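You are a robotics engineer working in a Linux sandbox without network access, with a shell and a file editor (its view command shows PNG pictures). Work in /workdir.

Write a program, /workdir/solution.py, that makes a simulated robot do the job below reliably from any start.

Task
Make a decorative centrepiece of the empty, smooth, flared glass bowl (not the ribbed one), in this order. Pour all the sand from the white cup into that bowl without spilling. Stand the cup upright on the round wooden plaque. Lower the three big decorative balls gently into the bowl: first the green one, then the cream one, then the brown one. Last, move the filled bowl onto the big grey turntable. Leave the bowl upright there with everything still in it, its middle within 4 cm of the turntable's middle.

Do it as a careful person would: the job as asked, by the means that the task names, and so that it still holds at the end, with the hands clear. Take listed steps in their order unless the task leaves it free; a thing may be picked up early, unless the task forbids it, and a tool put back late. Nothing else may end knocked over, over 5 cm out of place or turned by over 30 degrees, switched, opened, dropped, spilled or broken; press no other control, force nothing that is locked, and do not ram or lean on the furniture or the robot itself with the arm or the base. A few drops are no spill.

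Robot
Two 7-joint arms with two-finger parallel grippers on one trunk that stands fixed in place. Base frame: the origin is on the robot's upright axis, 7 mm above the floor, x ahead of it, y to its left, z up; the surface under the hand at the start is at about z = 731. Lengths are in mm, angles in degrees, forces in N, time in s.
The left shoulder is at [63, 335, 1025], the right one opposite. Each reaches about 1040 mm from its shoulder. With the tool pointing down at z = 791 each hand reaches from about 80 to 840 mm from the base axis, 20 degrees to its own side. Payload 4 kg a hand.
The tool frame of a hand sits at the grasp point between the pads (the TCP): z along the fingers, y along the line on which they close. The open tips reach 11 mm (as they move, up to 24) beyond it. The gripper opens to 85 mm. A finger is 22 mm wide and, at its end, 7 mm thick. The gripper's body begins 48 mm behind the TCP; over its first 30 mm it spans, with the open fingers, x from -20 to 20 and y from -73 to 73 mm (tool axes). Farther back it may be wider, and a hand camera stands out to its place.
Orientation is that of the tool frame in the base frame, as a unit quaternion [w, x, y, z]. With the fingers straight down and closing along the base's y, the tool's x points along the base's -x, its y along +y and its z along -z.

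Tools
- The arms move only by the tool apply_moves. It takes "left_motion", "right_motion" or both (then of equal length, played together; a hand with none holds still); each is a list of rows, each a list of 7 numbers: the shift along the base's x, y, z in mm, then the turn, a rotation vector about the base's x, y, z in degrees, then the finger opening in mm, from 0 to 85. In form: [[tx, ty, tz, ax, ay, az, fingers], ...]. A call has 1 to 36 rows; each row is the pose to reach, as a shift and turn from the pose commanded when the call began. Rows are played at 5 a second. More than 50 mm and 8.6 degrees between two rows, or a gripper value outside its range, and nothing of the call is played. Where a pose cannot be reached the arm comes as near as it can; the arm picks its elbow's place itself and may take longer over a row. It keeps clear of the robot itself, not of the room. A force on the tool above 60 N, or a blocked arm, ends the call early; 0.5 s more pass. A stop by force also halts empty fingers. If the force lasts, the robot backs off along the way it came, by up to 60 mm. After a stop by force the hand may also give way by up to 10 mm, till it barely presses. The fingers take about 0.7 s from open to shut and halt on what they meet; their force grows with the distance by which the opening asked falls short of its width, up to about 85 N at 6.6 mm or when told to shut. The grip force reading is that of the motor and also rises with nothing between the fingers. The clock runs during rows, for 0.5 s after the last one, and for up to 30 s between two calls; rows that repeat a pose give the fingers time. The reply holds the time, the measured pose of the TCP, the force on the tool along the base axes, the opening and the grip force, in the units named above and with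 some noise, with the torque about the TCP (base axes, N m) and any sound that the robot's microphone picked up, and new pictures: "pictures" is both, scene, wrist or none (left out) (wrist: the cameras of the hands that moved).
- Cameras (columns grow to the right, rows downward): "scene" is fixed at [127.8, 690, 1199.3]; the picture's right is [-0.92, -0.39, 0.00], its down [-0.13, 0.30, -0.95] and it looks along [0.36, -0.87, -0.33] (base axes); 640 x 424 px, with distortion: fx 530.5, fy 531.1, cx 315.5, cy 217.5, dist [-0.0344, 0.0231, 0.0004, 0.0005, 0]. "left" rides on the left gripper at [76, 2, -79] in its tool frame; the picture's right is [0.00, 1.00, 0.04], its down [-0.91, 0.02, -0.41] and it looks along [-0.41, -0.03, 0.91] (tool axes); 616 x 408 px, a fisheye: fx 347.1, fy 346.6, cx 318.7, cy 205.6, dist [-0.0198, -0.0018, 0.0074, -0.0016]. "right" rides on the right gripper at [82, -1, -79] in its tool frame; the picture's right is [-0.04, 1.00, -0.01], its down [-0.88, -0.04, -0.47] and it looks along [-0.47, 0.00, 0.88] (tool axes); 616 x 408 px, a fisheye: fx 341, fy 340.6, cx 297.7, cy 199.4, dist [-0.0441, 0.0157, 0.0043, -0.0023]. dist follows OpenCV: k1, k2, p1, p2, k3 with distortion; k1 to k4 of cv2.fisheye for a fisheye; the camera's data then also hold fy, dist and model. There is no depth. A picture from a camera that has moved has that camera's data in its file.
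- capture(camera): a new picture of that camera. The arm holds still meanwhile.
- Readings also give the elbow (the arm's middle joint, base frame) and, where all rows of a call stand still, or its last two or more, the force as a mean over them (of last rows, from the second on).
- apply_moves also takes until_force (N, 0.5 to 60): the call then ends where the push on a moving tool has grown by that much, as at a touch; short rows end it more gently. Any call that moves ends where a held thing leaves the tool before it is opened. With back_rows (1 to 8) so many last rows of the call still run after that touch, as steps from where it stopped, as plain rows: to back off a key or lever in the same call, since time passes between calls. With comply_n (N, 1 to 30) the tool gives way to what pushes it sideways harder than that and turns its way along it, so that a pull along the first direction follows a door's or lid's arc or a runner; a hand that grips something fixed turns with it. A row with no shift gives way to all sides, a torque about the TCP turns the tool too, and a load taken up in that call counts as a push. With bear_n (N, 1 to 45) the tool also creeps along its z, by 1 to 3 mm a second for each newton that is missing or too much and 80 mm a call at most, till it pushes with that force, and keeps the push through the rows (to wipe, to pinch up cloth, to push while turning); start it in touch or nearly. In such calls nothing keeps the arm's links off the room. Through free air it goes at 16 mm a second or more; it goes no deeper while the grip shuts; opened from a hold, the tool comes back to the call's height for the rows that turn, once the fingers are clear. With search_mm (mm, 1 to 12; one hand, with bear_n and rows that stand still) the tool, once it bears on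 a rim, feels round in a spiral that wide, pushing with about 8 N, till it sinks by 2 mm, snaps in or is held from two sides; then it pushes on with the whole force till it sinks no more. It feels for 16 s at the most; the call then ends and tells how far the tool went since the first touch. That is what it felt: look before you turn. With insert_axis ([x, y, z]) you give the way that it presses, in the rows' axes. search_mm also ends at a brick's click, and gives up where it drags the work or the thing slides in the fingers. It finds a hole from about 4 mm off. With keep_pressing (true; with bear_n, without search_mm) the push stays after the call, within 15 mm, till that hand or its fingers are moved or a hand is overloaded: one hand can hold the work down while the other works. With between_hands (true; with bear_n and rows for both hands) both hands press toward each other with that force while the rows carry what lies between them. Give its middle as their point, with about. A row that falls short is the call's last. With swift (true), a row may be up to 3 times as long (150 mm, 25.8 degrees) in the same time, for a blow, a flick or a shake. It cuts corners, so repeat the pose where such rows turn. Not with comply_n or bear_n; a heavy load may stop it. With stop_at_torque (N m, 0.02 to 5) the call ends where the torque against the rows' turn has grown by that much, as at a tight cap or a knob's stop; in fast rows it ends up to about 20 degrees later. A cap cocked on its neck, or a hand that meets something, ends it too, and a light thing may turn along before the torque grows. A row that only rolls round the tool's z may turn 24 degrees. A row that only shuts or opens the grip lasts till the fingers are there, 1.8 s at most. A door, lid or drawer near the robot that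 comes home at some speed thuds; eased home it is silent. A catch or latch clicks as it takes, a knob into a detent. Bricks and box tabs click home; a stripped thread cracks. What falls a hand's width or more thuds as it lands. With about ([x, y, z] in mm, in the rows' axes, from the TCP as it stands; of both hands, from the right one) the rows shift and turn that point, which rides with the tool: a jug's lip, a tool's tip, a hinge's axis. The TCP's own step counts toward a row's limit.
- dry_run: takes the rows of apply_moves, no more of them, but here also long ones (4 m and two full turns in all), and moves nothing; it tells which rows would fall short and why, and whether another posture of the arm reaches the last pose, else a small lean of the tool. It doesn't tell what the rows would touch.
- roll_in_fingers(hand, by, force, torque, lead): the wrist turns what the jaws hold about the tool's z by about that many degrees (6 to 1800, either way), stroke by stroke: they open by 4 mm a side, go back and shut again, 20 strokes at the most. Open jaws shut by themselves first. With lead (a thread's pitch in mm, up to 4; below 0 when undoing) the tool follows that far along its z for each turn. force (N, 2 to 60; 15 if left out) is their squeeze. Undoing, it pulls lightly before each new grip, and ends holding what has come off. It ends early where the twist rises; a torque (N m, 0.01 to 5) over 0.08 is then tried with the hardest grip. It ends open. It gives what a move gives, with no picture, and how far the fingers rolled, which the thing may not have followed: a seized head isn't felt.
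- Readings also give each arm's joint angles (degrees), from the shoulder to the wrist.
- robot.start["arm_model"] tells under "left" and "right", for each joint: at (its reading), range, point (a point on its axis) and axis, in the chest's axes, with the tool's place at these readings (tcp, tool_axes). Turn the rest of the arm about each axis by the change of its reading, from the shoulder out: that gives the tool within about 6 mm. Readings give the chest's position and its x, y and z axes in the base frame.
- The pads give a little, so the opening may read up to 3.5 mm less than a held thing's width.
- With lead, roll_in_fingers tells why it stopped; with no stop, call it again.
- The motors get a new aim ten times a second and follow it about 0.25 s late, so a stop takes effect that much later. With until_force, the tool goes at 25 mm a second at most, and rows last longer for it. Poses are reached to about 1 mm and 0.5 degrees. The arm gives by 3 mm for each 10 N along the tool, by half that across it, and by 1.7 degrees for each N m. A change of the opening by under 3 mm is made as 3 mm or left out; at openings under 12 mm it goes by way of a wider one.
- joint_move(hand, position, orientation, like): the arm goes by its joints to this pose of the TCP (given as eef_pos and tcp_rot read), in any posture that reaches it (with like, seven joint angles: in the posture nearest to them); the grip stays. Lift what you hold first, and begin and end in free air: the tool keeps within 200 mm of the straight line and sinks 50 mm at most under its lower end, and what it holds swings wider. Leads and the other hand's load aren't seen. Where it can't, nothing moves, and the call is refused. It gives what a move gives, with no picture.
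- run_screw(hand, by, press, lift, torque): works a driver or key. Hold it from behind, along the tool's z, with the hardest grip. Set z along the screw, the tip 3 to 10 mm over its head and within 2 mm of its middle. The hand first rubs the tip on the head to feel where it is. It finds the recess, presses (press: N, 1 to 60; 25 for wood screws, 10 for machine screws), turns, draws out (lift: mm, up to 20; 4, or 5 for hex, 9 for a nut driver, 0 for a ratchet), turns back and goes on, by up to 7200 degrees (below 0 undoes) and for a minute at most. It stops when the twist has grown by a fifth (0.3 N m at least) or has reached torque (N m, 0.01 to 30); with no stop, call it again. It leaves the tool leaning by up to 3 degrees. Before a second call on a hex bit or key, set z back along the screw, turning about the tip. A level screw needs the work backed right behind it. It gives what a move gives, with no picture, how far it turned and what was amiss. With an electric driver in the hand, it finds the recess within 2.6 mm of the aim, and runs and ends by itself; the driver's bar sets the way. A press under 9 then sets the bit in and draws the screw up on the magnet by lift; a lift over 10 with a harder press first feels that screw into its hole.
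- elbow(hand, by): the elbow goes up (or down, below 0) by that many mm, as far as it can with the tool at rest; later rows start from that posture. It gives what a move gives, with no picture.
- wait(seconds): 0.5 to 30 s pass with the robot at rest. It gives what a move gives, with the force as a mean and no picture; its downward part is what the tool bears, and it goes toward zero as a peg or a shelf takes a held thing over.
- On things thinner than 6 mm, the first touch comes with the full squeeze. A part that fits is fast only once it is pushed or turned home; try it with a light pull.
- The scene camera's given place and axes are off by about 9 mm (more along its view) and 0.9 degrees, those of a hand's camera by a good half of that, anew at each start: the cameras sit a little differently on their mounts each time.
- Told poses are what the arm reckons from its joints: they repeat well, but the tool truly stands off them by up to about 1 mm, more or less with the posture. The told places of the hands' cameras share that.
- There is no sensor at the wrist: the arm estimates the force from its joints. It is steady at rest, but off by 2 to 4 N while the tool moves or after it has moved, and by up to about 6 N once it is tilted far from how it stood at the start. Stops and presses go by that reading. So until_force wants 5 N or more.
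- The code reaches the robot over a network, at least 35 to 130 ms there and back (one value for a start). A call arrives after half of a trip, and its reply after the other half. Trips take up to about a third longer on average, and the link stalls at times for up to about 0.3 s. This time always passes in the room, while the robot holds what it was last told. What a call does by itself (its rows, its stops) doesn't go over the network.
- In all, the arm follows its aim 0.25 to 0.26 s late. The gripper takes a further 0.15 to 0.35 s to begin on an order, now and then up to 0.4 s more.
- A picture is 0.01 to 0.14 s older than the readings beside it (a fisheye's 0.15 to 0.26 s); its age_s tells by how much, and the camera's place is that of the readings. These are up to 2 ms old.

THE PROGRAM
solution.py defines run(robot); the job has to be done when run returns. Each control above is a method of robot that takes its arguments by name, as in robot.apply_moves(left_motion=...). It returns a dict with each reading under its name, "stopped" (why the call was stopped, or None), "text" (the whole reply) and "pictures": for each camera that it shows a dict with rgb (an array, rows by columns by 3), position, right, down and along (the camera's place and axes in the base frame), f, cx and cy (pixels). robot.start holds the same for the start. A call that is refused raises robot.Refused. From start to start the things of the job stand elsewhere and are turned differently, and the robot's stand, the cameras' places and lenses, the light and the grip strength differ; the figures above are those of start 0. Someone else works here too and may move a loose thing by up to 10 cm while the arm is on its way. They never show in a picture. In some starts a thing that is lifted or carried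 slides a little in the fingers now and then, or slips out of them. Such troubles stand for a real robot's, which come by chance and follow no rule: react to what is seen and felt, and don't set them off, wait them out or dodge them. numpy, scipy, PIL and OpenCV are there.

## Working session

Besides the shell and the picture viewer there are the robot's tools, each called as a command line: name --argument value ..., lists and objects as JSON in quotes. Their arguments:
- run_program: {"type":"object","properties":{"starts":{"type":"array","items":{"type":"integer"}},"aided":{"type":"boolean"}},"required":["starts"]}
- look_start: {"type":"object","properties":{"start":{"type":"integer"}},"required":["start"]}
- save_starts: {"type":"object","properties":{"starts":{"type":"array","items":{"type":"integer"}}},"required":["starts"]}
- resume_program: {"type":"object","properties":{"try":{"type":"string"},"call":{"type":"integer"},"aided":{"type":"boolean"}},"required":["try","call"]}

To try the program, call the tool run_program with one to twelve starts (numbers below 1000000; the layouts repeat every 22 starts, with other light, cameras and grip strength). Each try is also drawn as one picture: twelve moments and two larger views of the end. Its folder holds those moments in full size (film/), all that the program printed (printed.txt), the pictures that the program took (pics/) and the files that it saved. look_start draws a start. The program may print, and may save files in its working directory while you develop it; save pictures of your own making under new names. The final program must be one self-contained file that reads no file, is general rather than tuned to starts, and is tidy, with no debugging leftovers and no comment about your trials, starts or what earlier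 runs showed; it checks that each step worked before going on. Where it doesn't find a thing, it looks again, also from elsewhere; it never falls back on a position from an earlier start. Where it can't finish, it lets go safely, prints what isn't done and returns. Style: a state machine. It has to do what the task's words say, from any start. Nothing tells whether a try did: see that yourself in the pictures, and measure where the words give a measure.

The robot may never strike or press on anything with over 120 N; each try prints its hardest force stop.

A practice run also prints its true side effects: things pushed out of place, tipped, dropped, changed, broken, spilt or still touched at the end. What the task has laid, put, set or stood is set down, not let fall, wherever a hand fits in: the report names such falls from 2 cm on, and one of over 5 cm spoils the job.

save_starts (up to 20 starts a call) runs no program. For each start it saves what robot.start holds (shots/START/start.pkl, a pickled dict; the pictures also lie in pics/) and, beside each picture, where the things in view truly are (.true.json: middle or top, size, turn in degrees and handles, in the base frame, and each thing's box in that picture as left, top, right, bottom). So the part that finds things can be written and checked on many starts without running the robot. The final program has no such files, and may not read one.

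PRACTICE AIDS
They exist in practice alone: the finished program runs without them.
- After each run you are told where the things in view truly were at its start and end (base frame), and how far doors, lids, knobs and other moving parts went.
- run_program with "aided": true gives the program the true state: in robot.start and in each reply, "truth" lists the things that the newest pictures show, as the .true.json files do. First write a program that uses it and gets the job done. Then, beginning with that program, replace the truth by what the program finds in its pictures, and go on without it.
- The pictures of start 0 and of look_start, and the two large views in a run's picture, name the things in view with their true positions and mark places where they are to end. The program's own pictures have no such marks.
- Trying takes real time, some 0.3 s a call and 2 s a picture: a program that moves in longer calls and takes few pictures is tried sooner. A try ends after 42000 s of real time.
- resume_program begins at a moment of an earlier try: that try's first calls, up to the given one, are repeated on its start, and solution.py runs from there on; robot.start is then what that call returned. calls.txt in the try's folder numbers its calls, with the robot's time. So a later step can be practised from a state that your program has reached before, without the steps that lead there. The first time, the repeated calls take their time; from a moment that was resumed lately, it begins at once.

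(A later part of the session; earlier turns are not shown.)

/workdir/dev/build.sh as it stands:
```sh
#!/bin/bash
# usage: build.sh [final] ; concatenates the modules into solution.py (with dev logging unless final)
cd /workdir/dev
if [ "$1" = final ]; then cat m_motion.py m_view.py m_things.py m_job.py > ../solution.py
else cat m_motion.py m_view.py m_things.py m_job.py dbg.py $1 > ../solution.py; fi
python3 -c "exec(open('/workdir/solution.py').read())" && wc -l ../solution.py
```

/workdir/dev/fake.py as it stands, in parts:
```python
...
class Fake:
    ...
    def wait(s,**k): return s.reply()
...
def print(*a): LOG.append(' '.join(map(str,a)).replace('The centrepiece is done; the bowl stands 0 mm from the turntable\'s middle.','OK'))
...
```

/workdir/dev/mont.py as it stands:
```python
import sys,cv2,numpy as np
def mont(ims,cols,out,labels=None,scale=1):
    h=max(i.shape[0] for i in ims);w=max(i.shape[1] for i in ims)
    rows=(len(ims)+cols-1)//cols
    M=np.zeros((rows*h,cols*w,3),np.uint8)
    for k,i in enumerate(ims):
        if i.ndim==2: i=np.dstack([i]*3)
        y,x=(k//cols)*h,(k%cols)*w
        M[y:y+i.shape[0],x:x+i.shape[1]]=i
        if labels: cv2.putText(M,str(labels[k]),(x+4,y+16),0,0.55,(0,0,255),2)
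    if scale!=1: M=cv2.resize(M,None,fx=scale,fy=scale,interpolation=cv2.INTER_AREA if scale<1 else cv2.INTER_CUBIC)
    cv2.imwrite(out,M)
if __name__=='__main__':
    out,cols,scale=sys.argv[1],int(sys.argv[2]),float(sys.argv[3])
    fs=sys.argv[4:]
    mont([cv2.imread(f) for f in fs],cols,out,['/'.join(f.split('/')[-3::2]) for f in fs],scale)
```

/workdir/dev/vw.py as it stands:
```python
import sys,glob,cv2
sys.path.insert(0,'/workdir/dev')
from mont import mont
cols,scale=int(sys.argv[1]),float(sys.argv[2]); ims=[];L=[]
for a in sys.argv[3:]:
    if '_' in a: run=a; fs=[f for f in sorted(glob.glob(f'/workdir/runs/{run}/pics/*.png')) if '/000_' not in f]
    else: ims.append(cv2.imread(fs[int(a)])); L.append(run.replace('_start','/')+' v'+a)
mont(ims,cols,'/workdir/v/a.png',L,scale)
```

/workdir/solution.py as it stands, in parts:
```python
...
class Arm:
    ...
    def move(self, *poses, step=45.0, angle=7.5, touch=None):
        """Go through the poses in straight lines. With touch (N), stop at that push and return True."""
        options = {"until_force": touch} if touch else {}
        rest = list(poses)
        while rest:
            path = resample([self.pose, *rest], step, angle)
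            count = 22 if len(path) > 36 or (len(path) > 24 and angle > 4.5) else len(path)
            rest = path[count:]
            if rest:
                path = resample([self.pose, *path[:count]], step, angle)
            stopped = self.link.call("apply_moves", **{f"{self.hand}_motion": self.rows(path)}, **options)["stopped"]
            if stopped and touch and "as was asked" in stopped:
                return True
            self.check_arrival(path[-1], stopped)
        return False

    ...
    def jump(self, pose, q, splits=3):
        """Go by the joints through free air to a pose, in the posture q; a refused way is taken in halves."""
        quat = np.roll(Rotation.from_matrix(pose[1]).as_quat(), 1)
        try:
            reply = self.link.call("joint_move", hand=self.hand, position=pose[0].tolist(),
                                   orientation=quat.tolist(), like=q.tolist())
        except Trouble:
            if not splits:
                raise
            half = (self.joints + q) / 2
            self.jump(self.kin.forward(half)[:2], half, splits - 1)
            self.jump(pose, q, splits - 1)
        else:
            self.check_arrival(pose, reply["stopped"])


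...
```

run_program --starts '[51,52,53,54]' --aided true

```text
start 51: the program ran to its end; ended at 578 s after 317 calls; force stops 0; side effects: none; picture: runs/041_start51/film.png
truly, at the start (base frame, mm): sand cup middle [379.0, 264.0, 844.0], turned 154.0 degrees; flared bowl middle [736.0, 161.0, 849.0], turned -88.0 degrees; round wooden plaque middle [494.0, -374.0, 805.0], turned -28.0 degrees; decorative ball middle [540.0, 267.0, 835.0], turned 109.0 degrees; decorative ball middle [371.0, 146.0, 835.0], turned 126.0 degrees; decorative ball middle [442.0, -99.0, 835.0], turned 60.0 degrees; turntable top [737.0, -190.0, 827.0], turned -88.0 degrees
truly, at the end (base frame, mm): sand cup middle [494.0, -374.0, 857.0], turned 177.0 degrees; flared bowl middle [738.0, -189.0, 877.0], turned -113.0 degrees; round wooden plaque middle [495.0, -375.0, 805.0], turned -28.0 degrees; decorative ball middle [736.0, -208.0, 878.0], turned 85.0 degrees; decorative ball middle [742.0, -149.0, 918.0], turned 63.0 degrees; decorative ball middle [689.0, -198.0, 931.0], turned 109.0 degrees; turntable plate middle [737.0, -190.0, 823.0], turned to -2.6 degrees (shut 0.0, open 360.0); outlet switch middle [794.0, -471.0, 840.0], turned to 14.0 degrees (shut -14.0, open 14.0); glue gun plug middle [876.0, -468.0, 843.0], turned -88.0 degrees; sanding block middle [624.0, -584.0, 815.0], turned -1.0 degrees; art brush middle [702.0, -622.0, 804.0], turned 0.0 degrees
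truly, parts that move: turntable plate turns from 0 (shut) to 360 (open) degrees: 0 at the start, -5.2 to 0 on the way, -2.6 at the end; outlet switch turns from -14 (shut) to 14 (open) degrees: 14 at the start, 14 to 14 on the way, 14 at the end; black can trigger turns from 0 (shut) to 17 (open) degrees: -0 at the start, -0 to -0 on the way, -0 at the end; loaded glue stick slides from 0 (shut) to 106 (open) mm: 31.7 at the start, 31.7 to 31.7 on the way, 31.7 at the end; wire stand turns from 0 (shut) to 60 (open) degrees: -0 at the start, -0 to -0 on the way, -0 at the end; glue gun trigger turns from 0 (shut) to 18 (open) degrees: -0 at the start, -0 to -0 on the way, -0 at the end
INSPECT: the brown ball is not to be seen in the bowl
The centrepiece is done; the bowl stands 2 mm from the turntable's middle.

start 52: the program ran to its end; ended at 617 s after 319 calls; force stops 0; side effects: none; picture: runs/041_start52/film.png
truly, at the start (base frame, mm): sand cup middle [567.0, 251.0, 840.0], turned -110.0 degrees; flared bowl middle [742.0, 49.0, 845.0], turned -94.0 degrees; round wooden plaque middle [377.0, -431.0, 802.0], turned -166.0 degrees; decorative ball middle [546.0, 125.0, 831.0], turned 41.0 degrees; decorative ball middle [368.0, 64.0, 831.0], turned 86.0 degrees; decorative ball middle [427.0, -198.0, 831.0], turned 56.0 degrees; turntable top [707.0, -300.0, 824.0], turned -94.0 degrees
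truly, at the end (base frame, mm): sand cup middle [377.0, -435.0, 853.0], turned -129.0 degrees; flared bowl middle [708.0, -298.0, 873.0], turned -120.0 degrees; round wooden plaque middle [377.0, -432.0, 802.0], turned -166.0 degrees; decorative ball middle [698.0, -314.0, 873.0], turned -5.0 degrees; decorative ball middle [727.0, -263.0, 914.0], turned 19.0 degrees; decorative ball middle [744.0, -332.0, 926.0], turned -8.0 degrees; turntable top [707.0, -300.0, 824.0], turned -89.0 degrees; black can trigger middle [837.0, 159.0, 1007.0], turned to -0.0 degrees (shut 0.0, open 17.0); turntable plate middle [707.0, -300.0, 819.0], turned to 4.8 degrees (shut 0.0, open 360.0); black spray paint can middle [865.0, 142.0, 916.0], turned -32.0 degrees; loaded glue stick middle [983.0, -184.0, 892.0], slid to 31.7 (shut 0.0, open 106.0); glue gun middle [964.0, -163.0, 828.0], turned -49.0 degrees; wire stand middle [946.0, -142.0, 812.0], turned to -0.0 degrees (shut 0.0, open 60.0); glue gun trigger middle [966.0, -165.0, 836.0], turned to -0.0 degrees (shut 0.0, open 18.0); sheet of paper middle [943.0, -102.0, 798.0], its own corners [[912.0, 29.0, 812.0], [809.0, -74.0, 796.0], [970.0, -235.0, 796.0], [1072.0, -133.0, 814.0]], 100% lying open
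truly, parts that move: black can trigger turns from 0 (shut) to 17 (open) degrees: -0 at the start, -0 to -0 on the way, -0 at the end; turntable plate turns from 0 (shut) to 360 (open) degrees: 0 at the start, 0 to 4.8 on the way, 4.8 at the end; outlet switch turns from -14 (shut) to 14 (open) degrees: 14 at the start, 14 to 14 on the way, 14 at the end; loaded glue stick slides from 0 (shut) to 106 (open) mm: 31.7 at the start, 31.7 to 31.7 on the way, 31.7 at the end; wire stand turns from 0 (shut) to 60 (open) degrees: -0 at the start, -0 to -0 on the way, -0 at the end; glue gun trigger turns from 0 (shut) to 18 (open) degrees: -0 at the start, -0 to -0 on the way, -0 at the end
INSPECT: the brown ball is not to be seen in the bowl
The centrepiece is done; the bowl stands 2 mm from the turntable's middle.

start 53: the program ran to its end; ended at 598 s after 306 calls; force stops 0; side effects: none; picture: runs/041_start53/film.png
truly, at the start (base frame, mm): sand cup middle [457.0, 310.0, 770.0], turned -125.0 degrees; flared bowl middle [776.0, 55.0, 774.0], turned -95.0 degrees; round wooden plaque middle [528.0, -323.0, 735.0], turned 129.0 degrees; decorative ball middle [622.0, 226.0, 761.0], turned 83.0 degrees; decorative ball middle [486.0, 122.0, 761.0], turned -41.0 degrees; decorative ball middle [568.0, -191.0, 761.0], turned -93.0 degrees; turntable top [736.0, -258.0, 754.0], turned -95.0 degrees
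truly, at the end (base frame, mm): sand cup middle [529.0, -326.0, 781.0], turned -117.0 degrees; flared bowl middle [735.0, -259.0, 799.0], turned -102.0 degrees; round wooden plaque middle [528.0, -323.0, 735.0], turned 129.0 degrees; decorative ball middle [732.0, -277.0, 801.0], turned 61.0 degrees; decorative ball middle [742.0, -224.0, 836.0], turned -102.0 degrees; decorative ball middle [776.0, -278.0, 847.0], turned -148.0 degrees; turntable top [736.0, -258.0, 754.0], turned -81.0 degrees; black can trigger middle [930.0, 116.0, 920.0], turned to -0.0 degrees (shut 0.0, open 17.0); black spray paint can middle [912.0, 94.0, 837.0], turned -129.0 degrees; turntable plate middle [736.0, -258.0, 750.0], turned to 14.7 degrees (shut 0.0, open 360.0); painting turntable middle [736.0, -258.0, 737.0], turned -95.0 degrees; loaded glue stick middle [988.0, -160.0, 817.0], slid to 28.5 (shut 0.0, open 95.0); glue gun middle [971.0, -141.0, 759.0], turned -50.0 degrees; wire stand middle [955.0, -122.0, 744.0], turned to 0.0 degrees (shut 0.0, open 60.0); glue gun trigger middle [973.0, -143.0, 766.0], turned to -0.0 degrees (shut 0.0, open 18.0); sheet of paper middle [952.0, -85.0, 731.0], its own corners [[928.0, 33.0, 744.0], [833.0, -57.0, 730.0], [974.0, -206.0, 730.0], [1068.0, -117.0, 746.0]], 100% lying open
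truly, parts that move: turntable plate turns from 0 (shut) to 360 (open) degrees: -0 at the start, -3 to 14.7 on the way, 14.7 at the end; black can trigger turns from 0 (shut) to 17 (open) degrees: -0 at the start, -0 to -0 on the way, -0 at the end; loaded glue stick slides from 0 (shut) to 95 (open) mm: 28.5 at the start, 28.5 to 28.5 on the way, 28.5 at the end; wire stand turns from 0 (shut) to 60 (open) degrees: 0 at the start, 0 to 0 on the way, 0 at the end; glue gun trigger turns from 0 (shut) to 18 (open) degrees: -0 at the start, -0 to -0 on the way, -0 at the end; outlet switch turns from -14 (shut) to 14 (open) degrees: 14 at the start, 14 to 14 on the way, 14 at the end
INSPECT: the brown ball is not to be seen in the bowl
The centrepiece is done; the bowl stands 3 mm from the turntable's middle.

start 54: the program ran to its end; ended at 593 s after 316 calls; force stops 0; side effects: none; picture: runs/041_start54/film.png
truly, at the start (base frame, mm): sand cup middle [615.0, 269.0, 847.0], turned -105.0 degrees; flared bowl middle [804.0, 61.0, 852.0], turned -96.0 degrees; round wooden plaque middle [417.0, -363.0, 809.0], turned 50.0 degrees; decorative ball middle [601.0, 119.0, 838.0], turned 50.0 degrees; decorative ball middle [458.0, 70.0, 838.0], turned 35.0 degrees; decorative ball middle [461.0, -75.0, 838.0], turned -20.0 degrees; turntable top [756.0, -286.0, 831.0], turned -96.0 degrees
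truly, at the end (base frame, mm): sand cup middle [413.0, -366.0, 860.0], turned -129.0 degrees; flared bowl middle [754.0, -286.0, 880.0], turned -119.0 degrees; round wooden plaque middle [417.0, -363.0, 809.0], turned 50.0 degrees; decorative ball middle [744.0, -303.0, 882.0], turned 39.0 degrees; decorative ball middle [773.0, -251.0, 921.0], turned -36.0 degrees; decorative ball middle [791.0, -319.0, 934.0], turned -111.0 degrees; turntable top [756.0, -286.0, 831.0], turned -92.0 degrees; turntable plate middle [756.0, -286.0, 826.0], turned to 3.8 degrees (shut 0.0, open 360.0); black spray paint can middle [934.0, 139.0, 923.0], turned -42.0 degrees; loaded glue stick middle [1035.0, -181.0, 899.0], slid to 31.7 (shut 0.0, open 106.0); glue gun middle [1018.0, -159.0, 835.0], turned -51.0 degrees; glue gun trigger middle [1020.0, -161.0, 843.0], turned to -0.0 degrees (shut 0.0, open 18.0); wire stand middle [1001.0, -138.0, 819.0], turned to 0.3 degrees (shut 0.0, open 60.0); sheet of paper middle [999.0, -97.0, 805.0], its own corners [[973.0, 35.0, 819.0], [867.0, -64.0, 803.0], [1021.0, -231.0, 803.0], [1127.0, -133.0, 821.0]], 100% lying open
truly, parts that move: turntable plate turns from 0 (shut) to 360 (open) degrees: 0 at the start, 0 to 4.2 on the way, 3.8 at the end; outlet switch turns from -14 (shut) to 14 (open) degrees: 14 at the start, 14 to 14 on the way, 14 at the end; black can trigger turns from 0 (shut) to 17 (open) degrees: -0 at the start, -0 to -0 on the way, -0 at the end; loaded glue stick slides from 0 (shut) to 106 (open) mm: 31.7 at the start, 31.7 to 31.7 on the way, 31.7 at the end; wire stand turns from 0 (shut) to 60 (open) degrees: 0.3 at the start, 0.3 to 0.3 on the way, 0.3 at the end; glue gun trigger turns from 0 (shut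) to 18 (open) degrees: -0 at the start, -0 to -0 on the way, -0 at the end
INSPECT: the brown ball is not to be seen in the bowl
The centrepiece is done; the bowl stands 5 mm from the turntable's middle.
```

```bash
cd /workdir; for r in runs/041_*; do echo == $r; sed -n '/STATE set_bowl/,/STATE inspect/p' $r/log.txt | grep -E "held|plan|lowered|TRUE|sight" | cut -c1-150; done; dev/build.sh final; awk 'length>120' solution.py | wc -l; cp dev/m_*.py bak/; python3 -m pyflakes solution.py 2>&1 | head
```

```text
== runs/041_start51
[176 336s]   plan carry the bowl margin 33 clear 49 qend [ 13.  24.   2. 108.  -5.   9. -85.] 0.0s
[182 346s]   held flared bowl v [51, 52] 0.54 d [0.6 0.9 1.6] tilt 1.4 err [-2.4 -2.3 -0.8] truetilt 1 op 4.3 70.4
[182 346s]   plan carry the bowl margin 37 clear 72 qend [ 14.  24.   3. 108.  -8.   9. -83.] 0.0s
[187 356s]   sight turntable 0.73 moved 0.4 err [-4.  -0.  -0.1]
[192 359s]   held flared bowl v [54, 55] 0.61 d [-0.6  0.5 -0.1] tilt 1.5 err [-4.  -1.3  0.9] truetilt 1 op 4.3 70.6
[192 359s]   sight turntable 0.70 moved 0.3 err [-3.9  0.2 -0.1]
[194 365s]   lowered [-0.  -0.2 -1.9] F [ 2.5 -3.2 -3.3] q [ 12.   28.    0.3 111.5  -9.4   0.5 -80.8] rel bowl [   0.9 -350.1  128.6]
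== runs/041_start52
[180 348s]   plan carry the bowl margin 25 clear 47 qend [  2.  21.  -0. 116.  -2.   4. -88.] 0.0s
[186 358s]   held flared bowl v [51, 52] 0.68 d [-0.2 -0.2  2.1] tilt 1.4 err [ 0.7 -1.1 -3. ] truetilt 1 op 4.9 32.3
[186 358s]   plan carry the bowl margin 28 clear 72 qend [  3.  21.   0. 116.  -5.   4. -85.] 0.0s
[191 373s]   sight turntable 0.75 moved 1.7 err [-0.  -2.1 -5.8]
[191 373s]   sight white cup 0.68 moved 0.5 err [-0.2 -0.9  0.3]
[196 377s]   held flared bowl v [54, 55] 0.63 d [1.4 0.2 2.7] tilt 1.5 err [ 0.1 -2.7 -3.7] truetilt 1 op 4.9 32.8
[196 377s]   sight turntable 0.70 moved 0.7 err [ 0.4 -1.6 -5.8]
[198 383s]   lowered [ 0.2 -0.4 -2.6] F [-2.1 -1.7  0.7] q [  2.2  25.   -1.  120.1  -7.6  -5.8 -84.6] rel bowl [ -31.9 -349.6  128.1]
== runs/041_start53
[177 346s]   plan carry the bowl margin 30 clear 48 qend [  5.  33.  -1. 111.  -4.  -1. -84.] 0.0s
[183 356s]   held flared bowl v [51, 52] 0.69 d [-0.3  0.5  1. ] tilt 0.6 err [ 0.7  2.3 -3.2] truetilt 2 op 4.1 62.6
[183 356s]   plan carry the bowl margin 34 clear 66 qend [  5.  33.  -1. 111.  -7.  -1. -82.] 0.0s
[188 370s]   sight turntable 0.70 moved 1.3 err [-3.3  0.9 -1.1]
[188 370s]   sight white cup 0.73 moved 0.4 err [-1.3  1.   0.8]
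[193 374s]   held flared bowl v [54, 55] 0.65 d [-0.1  1.9 -1.9] tilt 1.0 err [-2.2  2.6 -2.2] truetilt 2 op 4.1 62.8
[193 374s]   sight turntable 0.73 moved 0.3 err [-3.1  1.1 -1.1]
[195 380s]   lowered [-0.6  0.4 -1.3] F [-1.1 -1.8 -3.2] q [  5.2  38.   -1.  113.4  -2.8  -9.3 -87. ] rel bowl [ -39.7 -311.1  114.8]
== runs/041_start54
[177 340s]   plan carry the bowl margin 37 clear 46 qend [  7.  25.   4. 104.  -8.  14. -84.] 0.0s
[183 350s]   held flared bowl v [51, 52] 0.62 d [ 0.6  0.1 -0.3] tilt 0.8 err [ 1.  -0.5 -2.7] truetilt 1 op 4.3 86.6
[183 350s]   plan carry the bowl margin 41 clear 72 qend [  7.  25.   5. 104.  -9.  14. -84.] 0.0s
[188 360s]   sight turntable 0.61 moved 0.7 err [-2.   1.2 -1.3]
[193 363s]   held flared bowl v [54, 55] 0.67 d [ 0.2 -0.1  0.6] tilt 0.3 err [ 1.6 -0.5 -2.8] truetilt 1 op 4.3 86.2
[193 363s]   sight turntable 0.67 moved 0.5 err [-2.1  0.7 -1.3]
[195 369s]   lowered [ 0.6  0.3 -4.1] F [1.3 0.5 2.9] q [  5.9  28.3   2.7 108.1  -7.4   5.7 -84.4] rel bowl [ -46.9 -344.5  125.5]
1960 ../solution.py
0
python3.13: No module named pyflakes
```

run_program --starts '[1017,1020,1021,1022,1023,1024,1025,1026]'

```text
start 1017: the program ran to its end; ended at 459 s after 249 calls; force stops 0; side effects: none; picture: runs/042_start1017/film.png
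truly, at the start (base frame, mm): sand cup middle [410.0, 395.0, 830.0], turned -67.0 degrees; flared bowl middle [685.0, 126.0, 835.0], turned -104.0 degrees; round wooden plaque middle [545.0, -314.0, 792.0], turned -118.0 degrees; decorative ball middle [497.0, 216.0, 821.0], turned 143.0 degrees; decorative ball middle [461.0, 48.0, 821.0], turned -151.0 degrees; decorative ball middle [494.0, -128.0, 821.0], turned -73.0 degrees; turntable top [774.0, -163.0, 814.0], turned -86.0 degrees
truly, at the end (base frame, mm): sand cup middle [545.0, -315.0, 843.0], turned -71.0 degrees; flared bowl middle [777.0, -163.0, 862.0], turned -124.0 degrees; round wooden plaque middle [544.0, -314.0, 792.0], turned -118.0 degrees; decorative ball middle [774.0, -182.0, 862.0], turned 122.0 degrees; decorative ball middle [763.0, -126.0, 904.0], turned 129.0 degrees; decorative ball middle [822.0, -163.0, 910.0], turned 7.0 degrees; turntable top [774.0, -163.0, 814.0], turned -87.0 degrees
truly, parts that move: black can trigger turns from 0 (shut) to 17 (open) degrees: -0 at the start, -0 to -0 on the way, -0 at the end; turntable plate turns from 0 (shut) to 360 (open) degrees: 0 at the start, -2.4 to 0 on the way, -1.8 at the end; outlet switch turns from -14 (shut) to 14 (open) degrees: 14 at the start, 14 to 14 on the way, 14 at the end; loaded glue stick slides from 0 (shut) to 103 (open) mm: 31 at the start, 31 to 31 on the way, 31 at the end; wire stand turns from 0 (shut) to 60 (open) degrees: -0 at the start, -0 to -0 on the way, -0 at the end; glue gun trigger turns from 0 (shut) to 18 (open) degrees: -0 at the start, -0 to -0 on the way, -0 at the end
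The centrepiece is done; the bowl stands 2 mm from the turntable's middle.

start 1020: the program ran to its end; ended at 317 s after 151 calls; force stops 0; side effects: none; picture: runs/042_start1020/film.png
truly, at the start (base frame, mm): sand cup middle [567.0, 251.0, 840.0], turned -110.0 degrees; flared bowl middle [742.0, 49.0, 845.0], turned -94.0 degrees; round wooden plaque middle [377.0, -431.0, 802.0], turned -166.0 degrees; decorative ball middle [546.0, 125.0, 831.0], turned 41.0 degrees; decorative ball middle [368.0, 64.0, 831.0], turned 86.0 degrees; decorative ball middle [427.0, -198.0, 831.0], turned 56.0 degrees; turntable top [707.0, -300.0, 824.0], turned -94.0 degrees
truly, at the end (base frame, mm): sand cup middle [378.0, -423.0, 853.0], turned -127.0 degrees; flared bowl middle [742.0, 49.0, 845.0], turned -94.0 degrees; round wooden plaque middle [377.0, -431.0, 802.0], turned -166.0 degrees; decorative ball middle [546.0, 125.0, 831.0], turned 41.0 degrees; decorative ball middle [368.0, 64.0, 831.0], turned 86.0 degrees; decorative ball middle [427.0, -198.0, 831.0], turned 56.0 degrees; turntable top [707.0, -300.0, 824.0], turned -94.0 degrees
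truly, parts that move: black can trigger turns from 0 (shut) to 17 (open) degrees: -0 at the start, -0 to -0 on the way, -0 at the end; turntable plate turns from 0 (shut) to 360 (open) degrees: -0 at the start, -0 to -0 on the way, -0 at the end; wire stand turns from 0 (shut) to 60 (open) degrees: 0.3 at the start, 0.3 to 0.3 on the way, 0.3 at the end; glue gun trigger turns from 0 (shut) to 18 (open) degrees: -0 at the start, -0 to -0 on the way, -0 at the end; loaded glue stick slides from 0 (shut) to 106 (open) mm: 31.7 at the start, 31.7 to 31.7 on the way, 31.7 at the end; outlet switch turns from -14 (shut) to 14 (open) degrees: 14 at the start, 14 to 14 on the way, 14 at the end
STAND_CUP: stopped in row 22 (left hand): the held thing left the tool; the commanded pose is now the measured one
STAND_CUP: there is no clear way for the left arm
RECOVER: there is no clear way for the left arm
RECOVER: there is no clear way for the left arm
RECOVER: there is no clear way for the left arm
RECOVER: there is no clear way for the left arm
While letting go: there is no clear way for the left arm
Not done: lower the green ball into the bowl; lower the cream ball into the bowl; lower the brown ball into the bowl; move the bowl onto the turntable

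start 1021: the program ran to its end; ended at 462 s after 250 calls; force stops 0; side effects: none; picture: runs/042_start1021/film.png
truly, at the start (base frame, mm): sand cup middle [457.0, 310.0, 770.0], turned -125.0 degrees; flared bowl middle [776.0, 55.0, 774.0], turned -95.0 degrees; round wooden plaque middle [528.0, -323.0, 735.0], turned 129.0 degrees; decorative ball middle [622.0, 226.0, 761.0], turned 83.0 degrees; decorative ball middle [486.0, 122.0, 761.0], turned -41.0 degrees; decorative ball middle [568.0, -191.0, 761.0], turned -93.0 degrees; turntable top [736.0, -258.0, 754.0], turned -95.0 degrees
truly, at the end (base frame, mm): sand cup middle [526.0, -325.0, 781.0], turned -117.0 degrees; flared bowl middle [739.0, -260.0, 799.0], turned -117.0 degrees; round wooden plaque middle [529.0, -324.0, 735.0], turned 129.0 degrees; decorative ball middle [734.0, -277.0, 801.0], turned 56.0 degrees; decorative ball middle [742.0, -224.0, 836.0], turned -119.0 degrees; decorative ball middle [780.0, -275.0, 846.0], turned -66.0 degrees; turntable top [736.0, -258.0, 754.0], turned -98.0 degrees
truly, parts that move: turntable plate turns from 0 (shut) to 360 (open) degrees: -0 at the start, -4 to -0 on the way, -3.3 at the end; black can trigger turns from 0 (shut) to 17 (open) degrees: -0 at the start, -0 to -0 on the way, -0 at the end; loaded glue stick slides from 0 (shut) to 95 (open) mm: 28.5 at the start, 28.5 to 28.5 on the way, 28.5 at the end; wire stand turns from 0 (shut) to 60 (open) degrees: 0 at the start, 0 to 0 on the way, 0 at the end; glue gun trigger turns from 0 (shut) to 18 (open) degrees: -0 at the start, -0 to -0 on the way, -0 at the end; outlet switch turns from -14 (shut) to 14 (open) degrees: 14 at the start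, 14 to 14 on the way, 14 at the end
The centrepiece is done; the bowl stands 4 mm from the turntable's middle.

start 1022: the program ran to its end; ended at 1364 s after 652 calls; force stops 0; side effects: foot ball was pushed out of place; picture: runs/042_start1022/film.png
truly, at the start (base frame, mm): sand cup middle [615.0, 269.0, 847.0], turned -105.0 degrees; flared bowl middle [804.0, 61.0, 852.0], turned -96.0 degrees; round wooden plaque middle [417.0, -363.0, 809.0], turned 50.0 degrees; decorative ball middle [601.0, 119.0, 838.0], turned 50.0 degrees; decorative ball middle [458.0, 70.0, 838.0], turned 35.0 degrees; decorative ball middle [461.0, -75.0, 838.0], turned -20.0 degrees; turntable top [756.0, -286.0, 831.0], turned -96.0 degrees
truly, at the end (base frame, mm): sand cup middle [418.0, -366.0, 860.0], turned -132.0 degrees; flared bowl middle [758.0, -290.0, 880.0], turned -120.0 degrees; round wooden plaque middle [417.0, -363.0, 809.0], turned 50.0 degrees; decorative ball middle [760.0, -309.0, 881.0], turned 28.0 degrees; decorative ball middle [754.0, -250.0, 921.0], turned -131.0 degrees; decorative ball middle [1179.0, -38.0, 839.0], turned 175.0 degrees; turntable top [756.0, -286.0, 831.0], turned -94.0 degrees
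truly, parts that move: turntable plate turns from 0 (shut) to 360 (open) degrees: 0 at the start, 0 to 2 on the way, 1.9 at the end; black can trigger turns from 0 (shut) to 17 (open) degrees: -0 at the start, -0 to -0 on the way, -0 at the end; loaded glue stick slides from 0 (shut) to 106 (open) mm: 31.7 at the start, 31.7 to 31.7 on the way, 31.7 at the end; wire stand turns from 0 (shut) to 60 (open) degrees: 0.3 at the start, 0.3 to 0.3 on the way, 0.3 at the end; glue gun trigger turns from 0 (shut) to 18 (open) degrees: -0 at the start, -0 to -0 on the way, -0 at the end; outlet switch turns from -14 (shut) to 14 (open) degrees: 14 at the start, 14 to 14 on the way, 14 at the end
INSPECT: the brown ball is not to be seen in the bowl
RECOVER: the brown ball is nowhere to be seen
RECOVER: the brown ball is nowhere to be seen
RECOVER: the brown ball is nowhere to be seen
RECOVER: the brown ball is nowhere to be seen
Not done: lower the brown ball into the bowl

start 1023: the program ran to its end; ended at 462 s after 254 calls; force stops 0; side effects: none; picture: runs/042_start1023/film.png
truly, at the start (base frame, mm): sand cup middle [488.0, 452.0, 837.0], turned -139.0 degrees; flared bowl middle [810.0, 96.0, 842.0], turned -87.0 degrees; round wooden plaque middle [496.0, -350.0, 799.0], turned -100.0 degrees; decorative ball middle [589.0, 237.0, 828.0], turned -176.0 degrees; decorative ball middle [536.0, -49.0, 828.0], turned 0.0 degrees; decorative ball middle [576.0, -170.0, 828.0], turned 167.0 degrees; turntable top [817.0, -250.0, 821.0], turned -87.0 degrees
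truly, at the end (base frame, mm): sand cup middle [495.0, -351.0, 850.0], turned -159.0 degrees; flared bowl middle [816.0, -249.0, 869.0], turned -111.0 degrees; round wooden plaque middle [496.0, -350.0, 799.0], turned -100.0 degrees; decorative ball middle [809.0, -266.0, 869.0], turned 142.0 degrees; decorative ball middle [830.0, -212.0, 910.0], turned -60.0 degrees; decorative ball middle [855.0, -277.0, 921.0], turned 169.0 degrees; turntable top [817.0, -250.0, 821.0], turned -90.0 degrees
truly, parts that move: turntable plate turns from 0 (shut) to 360 (open) degrees: -0 at the start, -3 to -0 on the way, -3 at the end; black can trigger turns from 0 (shut) to 17 (open) degrees: -0 at the start, -0 to -0 on the way, -0 at the end; loaded glue stick slides from 0 (shut) to 104 (open) mm: 31.2 at the start, 31.2 to 31.2 on the way, 31.2 at the end; wire stand turns from 0 (shut) to 60 (open) degrees: 0.3 at the start, 0.3 to 0.3 on the way, 0.3 at the end; glue gun trigger turns from 0 (shut) to 18 (open) degrees: -0 at the start, -0 to -0 on the way, -0 at the end; outlet switch turns from -14 (shut) to 14 (open) degrees: 14 at the start, 14 to 14 on the way, 14 at the end
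The centrepiece is done; the bowl stands 1 mm from the turntable's middle.

start 1024: the program ran to its end; ended at 469 s after 249 calls; force stops 0; side effects: none; picture: runs/042_start1024/film.png
truly, at the start (base frame, mm): sand cup middle [367.0, 238.0, 845.0], turned 4.0 degrees; flared bowl middle [730.0, 167.0, 850.0], turned -87.0 degrees; round wooden plaque middle [533.0, -224.0, 807.0], turned -37.0 degrees; decorative ball middle [528.0, 169.0, 836.0], turned -29.0 degrees; decorative ball middle [405.0, 45.0, 836.0], turned 27.0 degrees; decorative ball middle [442.0, -62.0, 836.0], turned 111.0 degrees; turntable top [737.0, -184.0, 829.0], turned -87.0 degrees
truly, at the end (base frame, mm): sand cup middle [534.0, -225.0, 858.0], turned 46.0 degrees; flared bowl middle [739.0, -184.0, 878.0], turned -109.0 degrees; round wooden plaque middle [533.0, -224.0, 807.0], turned -37.0 degrees; decorative ball middle [729.0, -201.0, 878.0], turned -24.0 degrees; decorative ball middle [749.0, -145.0, 919.0], turned -22.0 degrees; decorative ball middle [779.0, -210.0, 929.0], turned 115.0 degrees; turntable top [737.0, -184.0, 829.0], turned -92.0 degrees
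truly, parts that move: turntable plate turns from 0 (shut) to 360 (open) degrees: 0 at the start, -4.8 to 0 on the way, -4.8 at the end; outlet switch turns from -14 (shut) to 14 (open) degrees: 14 at the start, 14 to 14 on the way, 14 at the end; black can trigger turns from 0 (shut) to 17 (open) degrees: -0 at the start, -0 to -0 on the way, -0 at the end; loaded glue stick slides from 0 (shut) to 106 (open) mm: 31.7 at the start, 31.7 to 31.7 on the way, 31.7 at the end; wire stand turns from 0 (shut) to 60 (open) degrees: 0.3 at the start, 0.3 to 0.3 on the way, 0.3 at the end; glue gun trigger turns from 0 (shut) to 18 (open) degrees: -0 at the start, -0 to -0 on the way, -0 at the end
The centrepiece is done; the bowl stands 2 mm from the turntable's middle.

start 1025: the program ran to its end; ended at 477 s after 249 calls; force stops 0; side effects: none; picture: runs/042_start1025/film.png
truly, at the start (base frame, mm): sand cup middle [511.0, 484.0, 816.0], turned -79.0 degrees; flared bowl middle [725.0, 158.0, 820.0], turned -88.0 degrees; round wooden plaque middle [495.0, -227.0, 778.0], turned -96.0 degrees; decorative ball middle [537.0, 276.0, 807.0], turned -111.0 degrees; decorative ball middle [406.0, 199.0, 807.0], turned -179.0 degrees; decorative ball middle [453.0, -50.0, 807.0], turned -38.0 degrees; turntable top [725.0, -182.0, 799.0], turned -88.0 degrees
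truly, at the end (base frame, mm): sand cup middle [493.0, -227.0, 828.0], turned -95.0 degrees; flared bowl middle [726.0, -182.0, 847.0], turned -110.0 degrees; round wooden plaque middle [495.0, -227.0, 778.0], turned -96.0 degrees; decorative ball middle [719.0, -201.0, 852.0], turned -135.0 degrees; decorative ball middle [740.0, -145.0, 888.0], turned 105.0 degrees; decorative ball middle [768.0, -207.0, 901.0], turned -29.0 degrees; turntable top [725.0, -182.0, 799.0], turned -90.0 degrees
truly, parts that move: turntable plate turns from 0 (shut) to 360 (open) degrees: -0 at the start, -2.7 to -0 on the way, -2.3 at the end; outlet switch turns from -14 (shut) to 14 (open) degrees: 14 at the start, 14 to 14 on the way, 14 at the end; black can trigger turns from 0 (shut) to 17 (open) degrees: -0 at the start, -0 to -0 on the way, -0 at the end; loaded glue stick slides from 0 (shut) to 102 (open) mm: 30.7 at the start, 30.7 to 30.7 on the way, 30.7 at the end; wire stand turns from 0 (shut) to 60 (open) degrees: 0.3 at the start, 0.3 to 0.3 on the way, 0.3 at the end; glue gun trigger turns from 0 (shut) to 18 (open) degrees: -0 at the start, -0 to -0 on the way, -0 at the end
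The centrepiece is done; the bowl stands 2 mm from the turntable's middle.

start 1026: the program ran to its end; ended at 450 s after 248 calls; force stops 0; side effects: none; picture: runs/042_start1026/film.png
truly, at the start (base frame, mm): sand cup middle [468.0, 374.0, 817.0], turned 153.0 degrees; flared bowl middle [793.0, 113.0, 822.0], turned -91.0 degrees; round wooden plaque middle [497.0, -363.0, 780.0], turned -139.0 degrees; decorative ball middle [604.0, 220.0, 808.0], turned 174.0 degrees; decorative ball middle [448.0, 161.0, 808.0], turned -127.0 degrees; decorative ball middle [492.0, -129.0, 808.0], turned 111.0 degrees; turntable top [773.0, -228.0, 801.0], turned -91.0 degrees
truly, at the end (base frame, mm): sand cup middle [501.0, -366.0, 829.0], turned 150.0 degrees; flared bowl middle [776.0, -229.0, 849.0], turned -114.0 degrees; round wooden plaque middle [498.0, -363.0, 780.0], turned -139.0 degrees; decorative ball middle [767.0, -247.0, 853.0], turned 132.0 degrees; decorative ball middle [791.0, -192.0, 889.0], turned 163.0 degrees; decorative ball middle [816.0, -256.0, 902.0], turned 116.0 degrees; turntable top [773.0, -228.0, 801.0], turned -91.0 degrees
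truly, parts that move: turntable plate turns from 0 (shut) to 360 (open) degrees: -0 at the start, -0 to 0.7 on the way, 0.1 at the end; outlet switch turns from -14 (shut) to 14 (open) degrees: 14 at the start, 14 to 14 on the way, 14 at the end; black can trigger turns from 0 (shut) to 17 (open) degrees: -0 at the start, -0 to -0 on the way, -0 at the end; loaded glue stick slides from 0 (shut) to 103 (open) mm: 30.8 at the start, 30.8 to 30.8 on the way, 30.8 at the end; wire stand turns from 0 (shut) to 60 (open) degrees: 0.3 at the start, 0.3 to 0.3 on the way, 0.3 at the end; glue gun trigger turns from 0 (shut) to 18 (open) degrees: -0 at the start, -0 to -0 on the way, -0 at the end
The centrepiece is done; the bowl stands 2 mm from the turntable's middle.
```

```bash
cd /workdir; wc -l solution.py; sed -n 60,151p runs/042_start1020/calls.txt | tr '\n' ';' | sed 's/apply_moves/am/g; s/joint_move/jm/g; s/capture/cap/g; s/ s / /g'; echo; ls runs/042_start1020/pics | grep png | tr '\n' ' '; echo; sed -n 195,262p runs/042_start1022/calls.txt | tr '\n' ';' | sed 's/apply_moves/am/g; s/joint_move/jm/g; s/capture/cap/g; s/ s / /g'; echo; ls runs/042_start1022/pics | grep png | grep -v ^000 | head -75 | cat -n | tail -28 | tr '\n' ' ' | tr -s ' \t' ' '
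```

```text
1960 solution.py
60 156.8 wait;61 156.8 cap;62 158.0 wait;63 158.0 cap;64 162.4 jm;65 163.5 wait;66 163.6 cap;67 164.7 jm;68 165.8 wait;69 165.8 cap;70 171.1 am;71 173.1 wait;72 174.9 am;73 177.6 jm;74 182.4 jm;75 183.4 wait;76 183.5 cap;77 186.2 jm;78 187.3 wait;79 187.3 cap;80 188.9 jm;81 190.0 wait;82 190.1 cap;83 202.6 jm;84 203.6 wait;85 203.7 cap;86 205.3 jm;87 206.3 wait;88 206.4 cap;89 208.0 jm;90 209.1 wait;91 209.2 cap;92 214.1 jm;93 215.2 wait;94 215.2 cap;95 217.8 jm;96 218.9 wait;97 219.0 cap;98 225.3 jm;99 226.7 am;100 229.1 jm;101 230.2 wait;102 230.2 cap;103 232.1 am;104 233.1 wait;105 233.2 cap;106 237.7 am;107 238.8 wait;108 238.8 cap;109 240.4 am;110 242.7 am;111 244.5 am;112 246.2 am;113 248.2 am;114 249.3 wait;115 249.4 cap;116 250.5 wait;117 250.6 cap;118 258.6 jm;119 266.9 jm;120 268.2 jm;121 269.3 wait;122 269.4 cap;123 271.4 am;124 272.5 wait;125 272.6 cap;126 274.0 wait;127 274.1 cap;128 276.6 am;129 277.6 wait;130 277.7 cap;131 278.9 wait;132 278.9 cap;133 280.5 am;134 282.8 am;135 284.6 am;136 286.0 am;137 288.8 am;138 289.8 wait;139 289.9 cap;140 291.0 wait;141 291.1 cap;142 293.7 wait;143 295.1 am;144 297.4 wait;145 298.8 am;146 301.0 wait;147 302.4 am;148 304.6 wait;149 306.0 am;150 308.3 wait;151 316.9 jm;
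000_left.png 000_right.png 000_scene.png 006_right.png 010_right.png 014_right.png 019_left.png 023_left.png 027_left.png 031_left.png 035_left.png 038_left.png 044_left.png 047_left.png 051_left.png 058_right.png 062_left.png 064_right.png 068_right.png 078_left.png 080_right.png 084_right.png 087_right.png 096_left.png 099_left.png 102_left.png 106_left.png 109_left.png 112_left.png 116_left.png 119_left.png 125_right.png 128_right.png 132_right.png 139_right.png 141_left.png 147_left.png 151_right.png 153_left.png 156_right.png 158_left.png 166_right.png 168_left.png 
195 367.6 cap;196 368.8 wait;197 369.0 cap;198 373.9 jm;199 380.2 jm;200 381.3 wait;201 381.5 cap;202 384.2 am;203 389.6 jm;204 390.8 wait;205 390.9 cap;206 392.8 am;207 393.9 wait;208 394.1 cap;209 397.3 am;210 398.5 wait;211 398.6 cap;212 399.6 am;213 403.3 jm;214 405.1 am;215 407.0 am;216 410.2 am;217 411.4 wait;218 411.5 cap;219 412.7 wait;220 412.9 cap;221 415.8 am;222 421.0 am;223 422.2 wait;224 422.4 cap;225 423.6 wait;226 423.7 cap;227 425.9 am;228 430.0 am;229 432.7 jm;230 433.8 wait;231 434.0 cap;232 435.0 am;233 436.2 wait;234 436.3 cap;235 437.5 wait;236 437.7 cap;237 440.6 am;238 443.3 am;239 446.3 am;240 449.0 am;241 452.0 am;242 456.7 jm;243 458.9 am;244 463.2 jm;245 464.4 wait;246 464.6 cap;247 468.1 jm;248 469.3 wait;249 469.4 cap;250 474.8 jm;251 476.0 wait;252 476.1 cap;253 479.6 jm;254 480.8 wait;255 481.0 cap;256 484.4 jm;257 485.6 wait;258 485.7 cap;259 489.1 wait;260 490.6 am;261 493.8 jm;262 494.9 wait;
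 48 192_right.png 49 198_left.png 50 201_left.png 51 204_left.png 52 212_right.png 53 215_left.png 54 217_right.png 55 221_left.png 56 223_right.png 57 228_left.png 58 230_right.png 59 235_right.png 60 239_right.png 61 242_right.png 62 245_right.png 63 253_right.png 64 255_left.png 65 259_right.png 66 261_left.png 67 267_left.png 68 270_right.png 69 272_left.png 70 283_right.png 71 286_right.png 72 290_right.png 73 293_right.png 74 296_right.png 75 301_right.png 
```

View /workdir/runs/042_start1020/film.png

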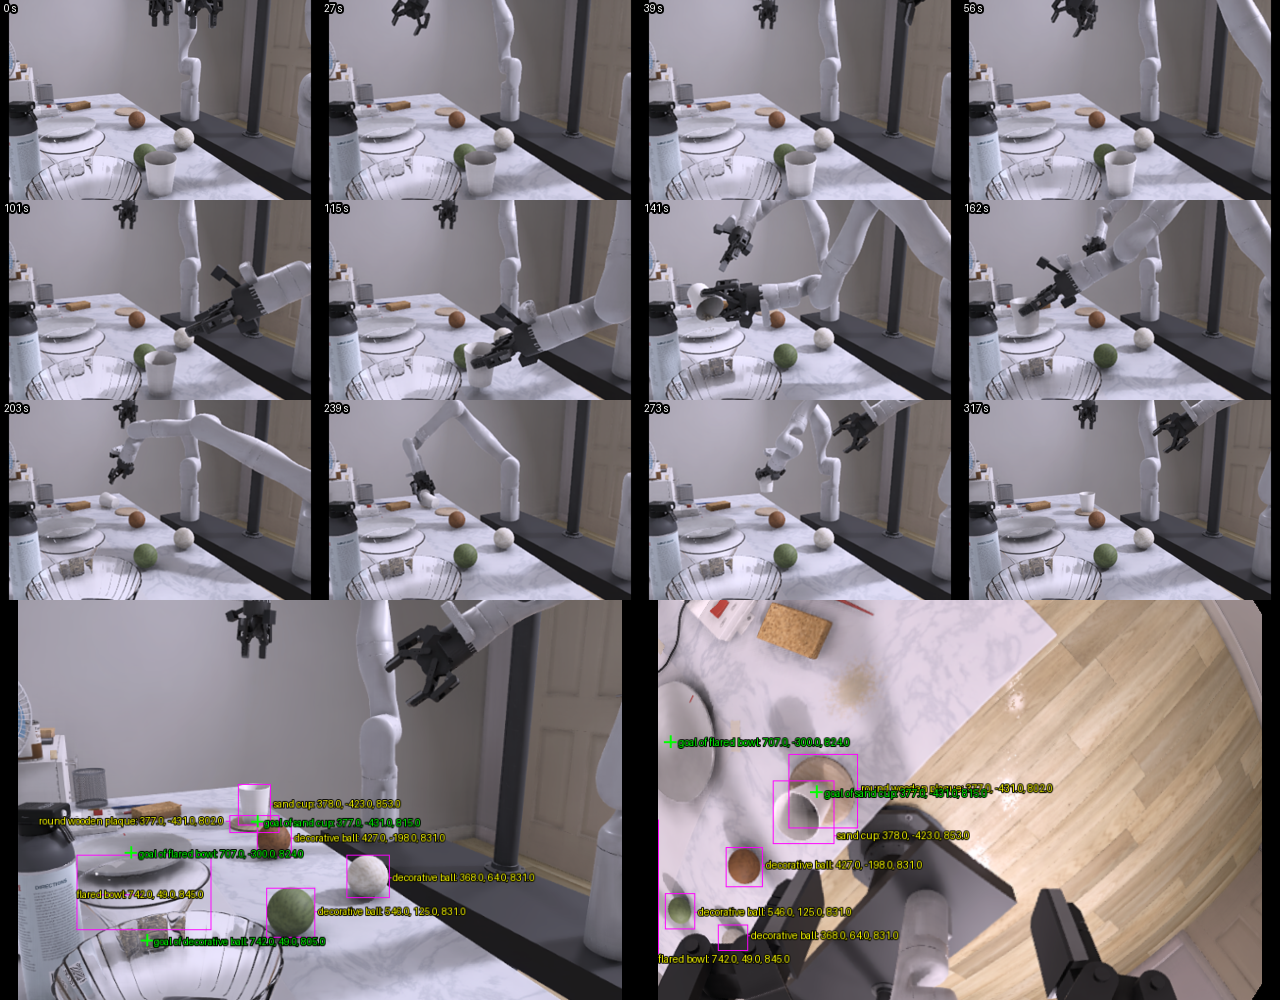

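```bash
cd /workdir; python3 dev/vw.py 4 0.55 042_start1022 62 63 64 65 66 67 68 69; cat runs/042_start1020/pics/168_left.json | head -c 900; ls runs/042_start1020
```

```text
{"position": [217.3, 2.8, 1222.1], "right": [-0.0228, -0.6701, 0.7419], "down": [-0.9939, -0.0648, -0.089], "along": [0.1077, -0.7394, -0.6645], "f": 324.2, "cx": 326.5, "cy": 201.9, "fy": 323.8, "dist": [-0.0413, 0.0129, 0.0102, -0.0012], "model": "fisheye", "age_s": 0.226}calls.txt
film
film.png
pics
printed.txt
solution.py
```

View /workdir/v/a.png

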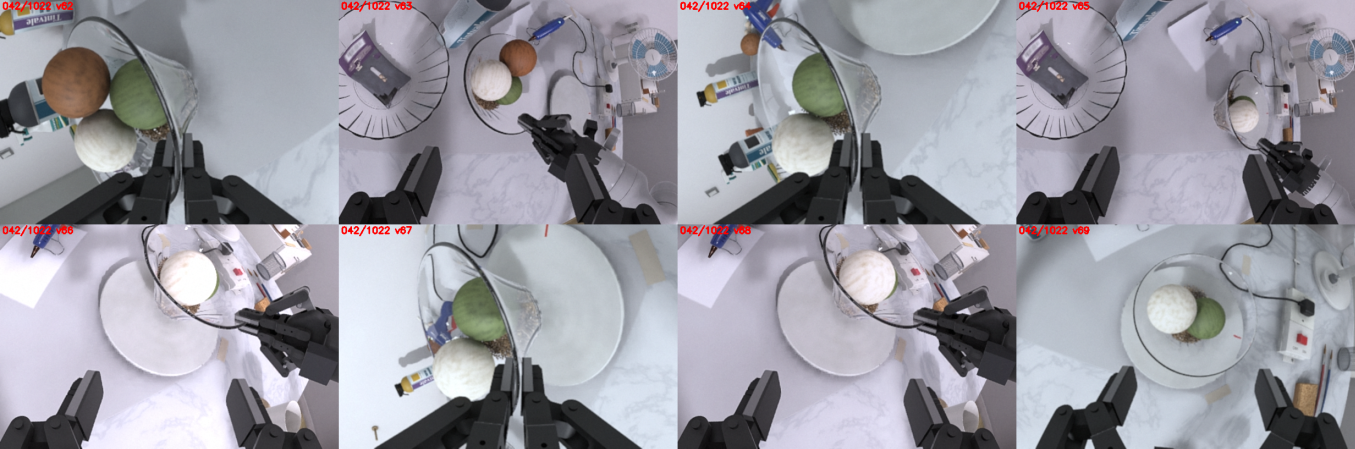

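```bash
cd /workdir; cat > solution.py <<'E'
import numpy as np, pickle
from scipy.spatial.transform import Rotation as Ro
def show(r,h='right'):
    p=np.array(r[h+'_eef_pos']); R=Ro.from_quat(np.roll(r[h+'_tcp_rot'],-1)).as_matrix()
    T=r.get('truth',[]); b=[t for t in T if t['name']=='flared bowl']
    print(r['clock'],p,r[h+'_ft_force'],r[h+'_wrist_torque'],r[h+'_opening'],r[h+'_gripper_force'],'q',r[h+'_joint angles'],'ql',r['left_joint angles'],
      [(t['centre'],t['tilt'],(R.T@(t['centre']-p)).round()) for t in b],[t['centre'] for t in T if t['name']=='decorative ball'],
      [l for l in r.get('text','').split('\n') if not l.startswith(('left','right','chest','clock','taken','stops so far'))])
def run(robot):
    show(robot.start)
    show(robot.wait(seconds=0.5))
    show(robot.wait(seconds=0.5))
E
```

```text
(no output)
```

resume_program --try "042_start1022" --call 221 --aided true

```text
start 1022: the program ran to its end; ended at 418 s after 2 calls; force stops 0; side effects: foot ball was pushed out of place; flared bowl is still touched; picture: runs/043_start1022/film.png
truly, at the start (base frame, mm): sand cup middle [615.0, 269.0, 847.0], turned -105.0 degrees; flared bowl middle [804.0, 61.0, 852.0], turned -96.0 degrees; round wooden plaque middle [417.0, -363.0, 809.0], turned 50.0 degrees; decorative ball middle [601.0, 119.0, 838.0], turned 50.0 degrees; decorative ball middle [458.0, 70.0, 838.0], turned 35.0 degrees; decorative ball middle [461.0, -75.0, 838.0], turned -20.0 degrees; turntable top [756.0, -286.0, 831.0], turned -96.0 degrees
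truly, at the end (base frame, mm): sand cup middle [418.0, -366.0, 860.0], turned -132.0 degrees; flared bowl middle [807.0, 65.0, 899.0], turned -94.0 degrees; round wooden plaque middle [417.0, -363.0, 809.0], turned 50.0 degrees; decorative ball middle [817.0, 48.0, 900.0], turned 52.0 degrees; decorative ball middle [778.0, 93.0, 941.0], turned -129.0 degrees; decorative ball middle [1179.0, -38.0, 839.0], turned 175.0 degrees; turntable top [756.0, -286.0, 831.0], turned -96.0 degrees; black can trigger middle [926.0, 173.0, 1014.0], turned to -0.0 degrees (shut 0.0, open 17.0); black spray paint can middle [950.0, 152.0, 923.0], turned -40.0 degrees; ribbed bowl middle [825.0, 284.0, 849.0], turned -96.0 degrees; bag of wooden balls middle [835.0, 304.0, 820.0], its own corners [[761.0, 268.0, 817.0], [823.0, 223.0, 813.0], [903.0, 329.0, 847.0], [840.0, 374.0, 850.0]], 86% lying open; turntable plate middle [756.0, -286.0, 826.0], turned to 0.0 degrees (shut 0.0, open 360.0); sheet of paper middle [998.0, -97.0, 805.0], its own corners [[973.0, 35.0, 819.0], [866.0, -64.0, 803.0], [1021.0, -232.0, 803.0], [1127.0, -134.0, 821.0]], 100% lying open; painting turntable middle [756.0, -286.0, 811.0], turned -96.0 degrees; wire stand middle [1001.0, -138.0, 819.0], turned to 0.3 degrees (shut 0.0, open 60.0); glue gun trigger middle [1020.0, -162.0, 843.0], turned to -0.0 degrees (shut 0.0, open 18.0)
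truly, parts that move: turntable plate turns from 0 (shut) to 360 (open) degrees: 0 at the start, 0 to 0 on the way, 0 at the end; black can trigger turns from 0 (shut) to 17 (open) degrees: -0 at the start, -0 to -0 on the way, -0 at the end; loaded glue stick slides from 0 (shut) to 106 (open) mm: 31.7 at the start, 31.7 to 31.7 on the way, 31.7 at the end; wire stand turns from 0 (shut) to 60 (open) degrees: 0.3 at the start, 0.3 to 0.3 on the way, 0.3 at the end; glue gun trigger turns from 0 (shut) to 18 (open) degrees: -0 at the start, -0 to -0 on the way, -0 at the end; outlet switch turns from -14 (shut) to 14 (open) degrees: 14 at the start, 14 to 14 on the way, 14 at the end
415.8 [720.9  18.1 952.8] [-1.1, 1.2, -11.1] [-0.5, 0.52, -0.26] 12.1 57.1 q [28.4, 40.8, 1.3, 77.8, -2.2, 22.3, -88.5] ql [-7.9, 25.1, -2.1, 83.1, -49.8, 49.6, 29.1] [([782.0, 52.0, 866.0], 26, array([ -2.,   1., 111.]))] [[800.0, 42.0, 864.0], [826.0, 102.0, 894.0], [898.0, 95.0, 900.0]] []
417.0 [723.   19.4 957.7] [-0.2, 1.6, -8.5] [-0.43, 0.51, -0.28] 5.6 58.0 q [28.5, 40.7, 1.4, 77.2, -2.2, 22.7, -88.6] ql [-7.9, 25.1, -2.1, 83.1, -49.8, 49.6, 29.1] [([806.0, 65.0, 899.0], 3, array([ -2., -36., 106.]))] [[818.0, 49.0, 900.0], [774.0, 87.0, 942.0], [1181.0, -25.0, 839.0]] []
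418.1 [723.1  19.5 957.9] [0.0, 1.6, -8.4] [-0.45, 0.53, -0.27] 5.6 57.3 q [28.5, 40.7, 1.4, 77.1, -2.2, 22.7, -88.6] ql [-7.9, 25.1, -2.1, 83.1, -49.8, 49.6, 29.1] [([807.0, 65.0, 899.0], 3, array([ -2., -36., 106.]))] [[817.0, 48.0, 900.0], [778.0, 93.0, 941.0], [1179.0, -38.0, 839.0]] []
```

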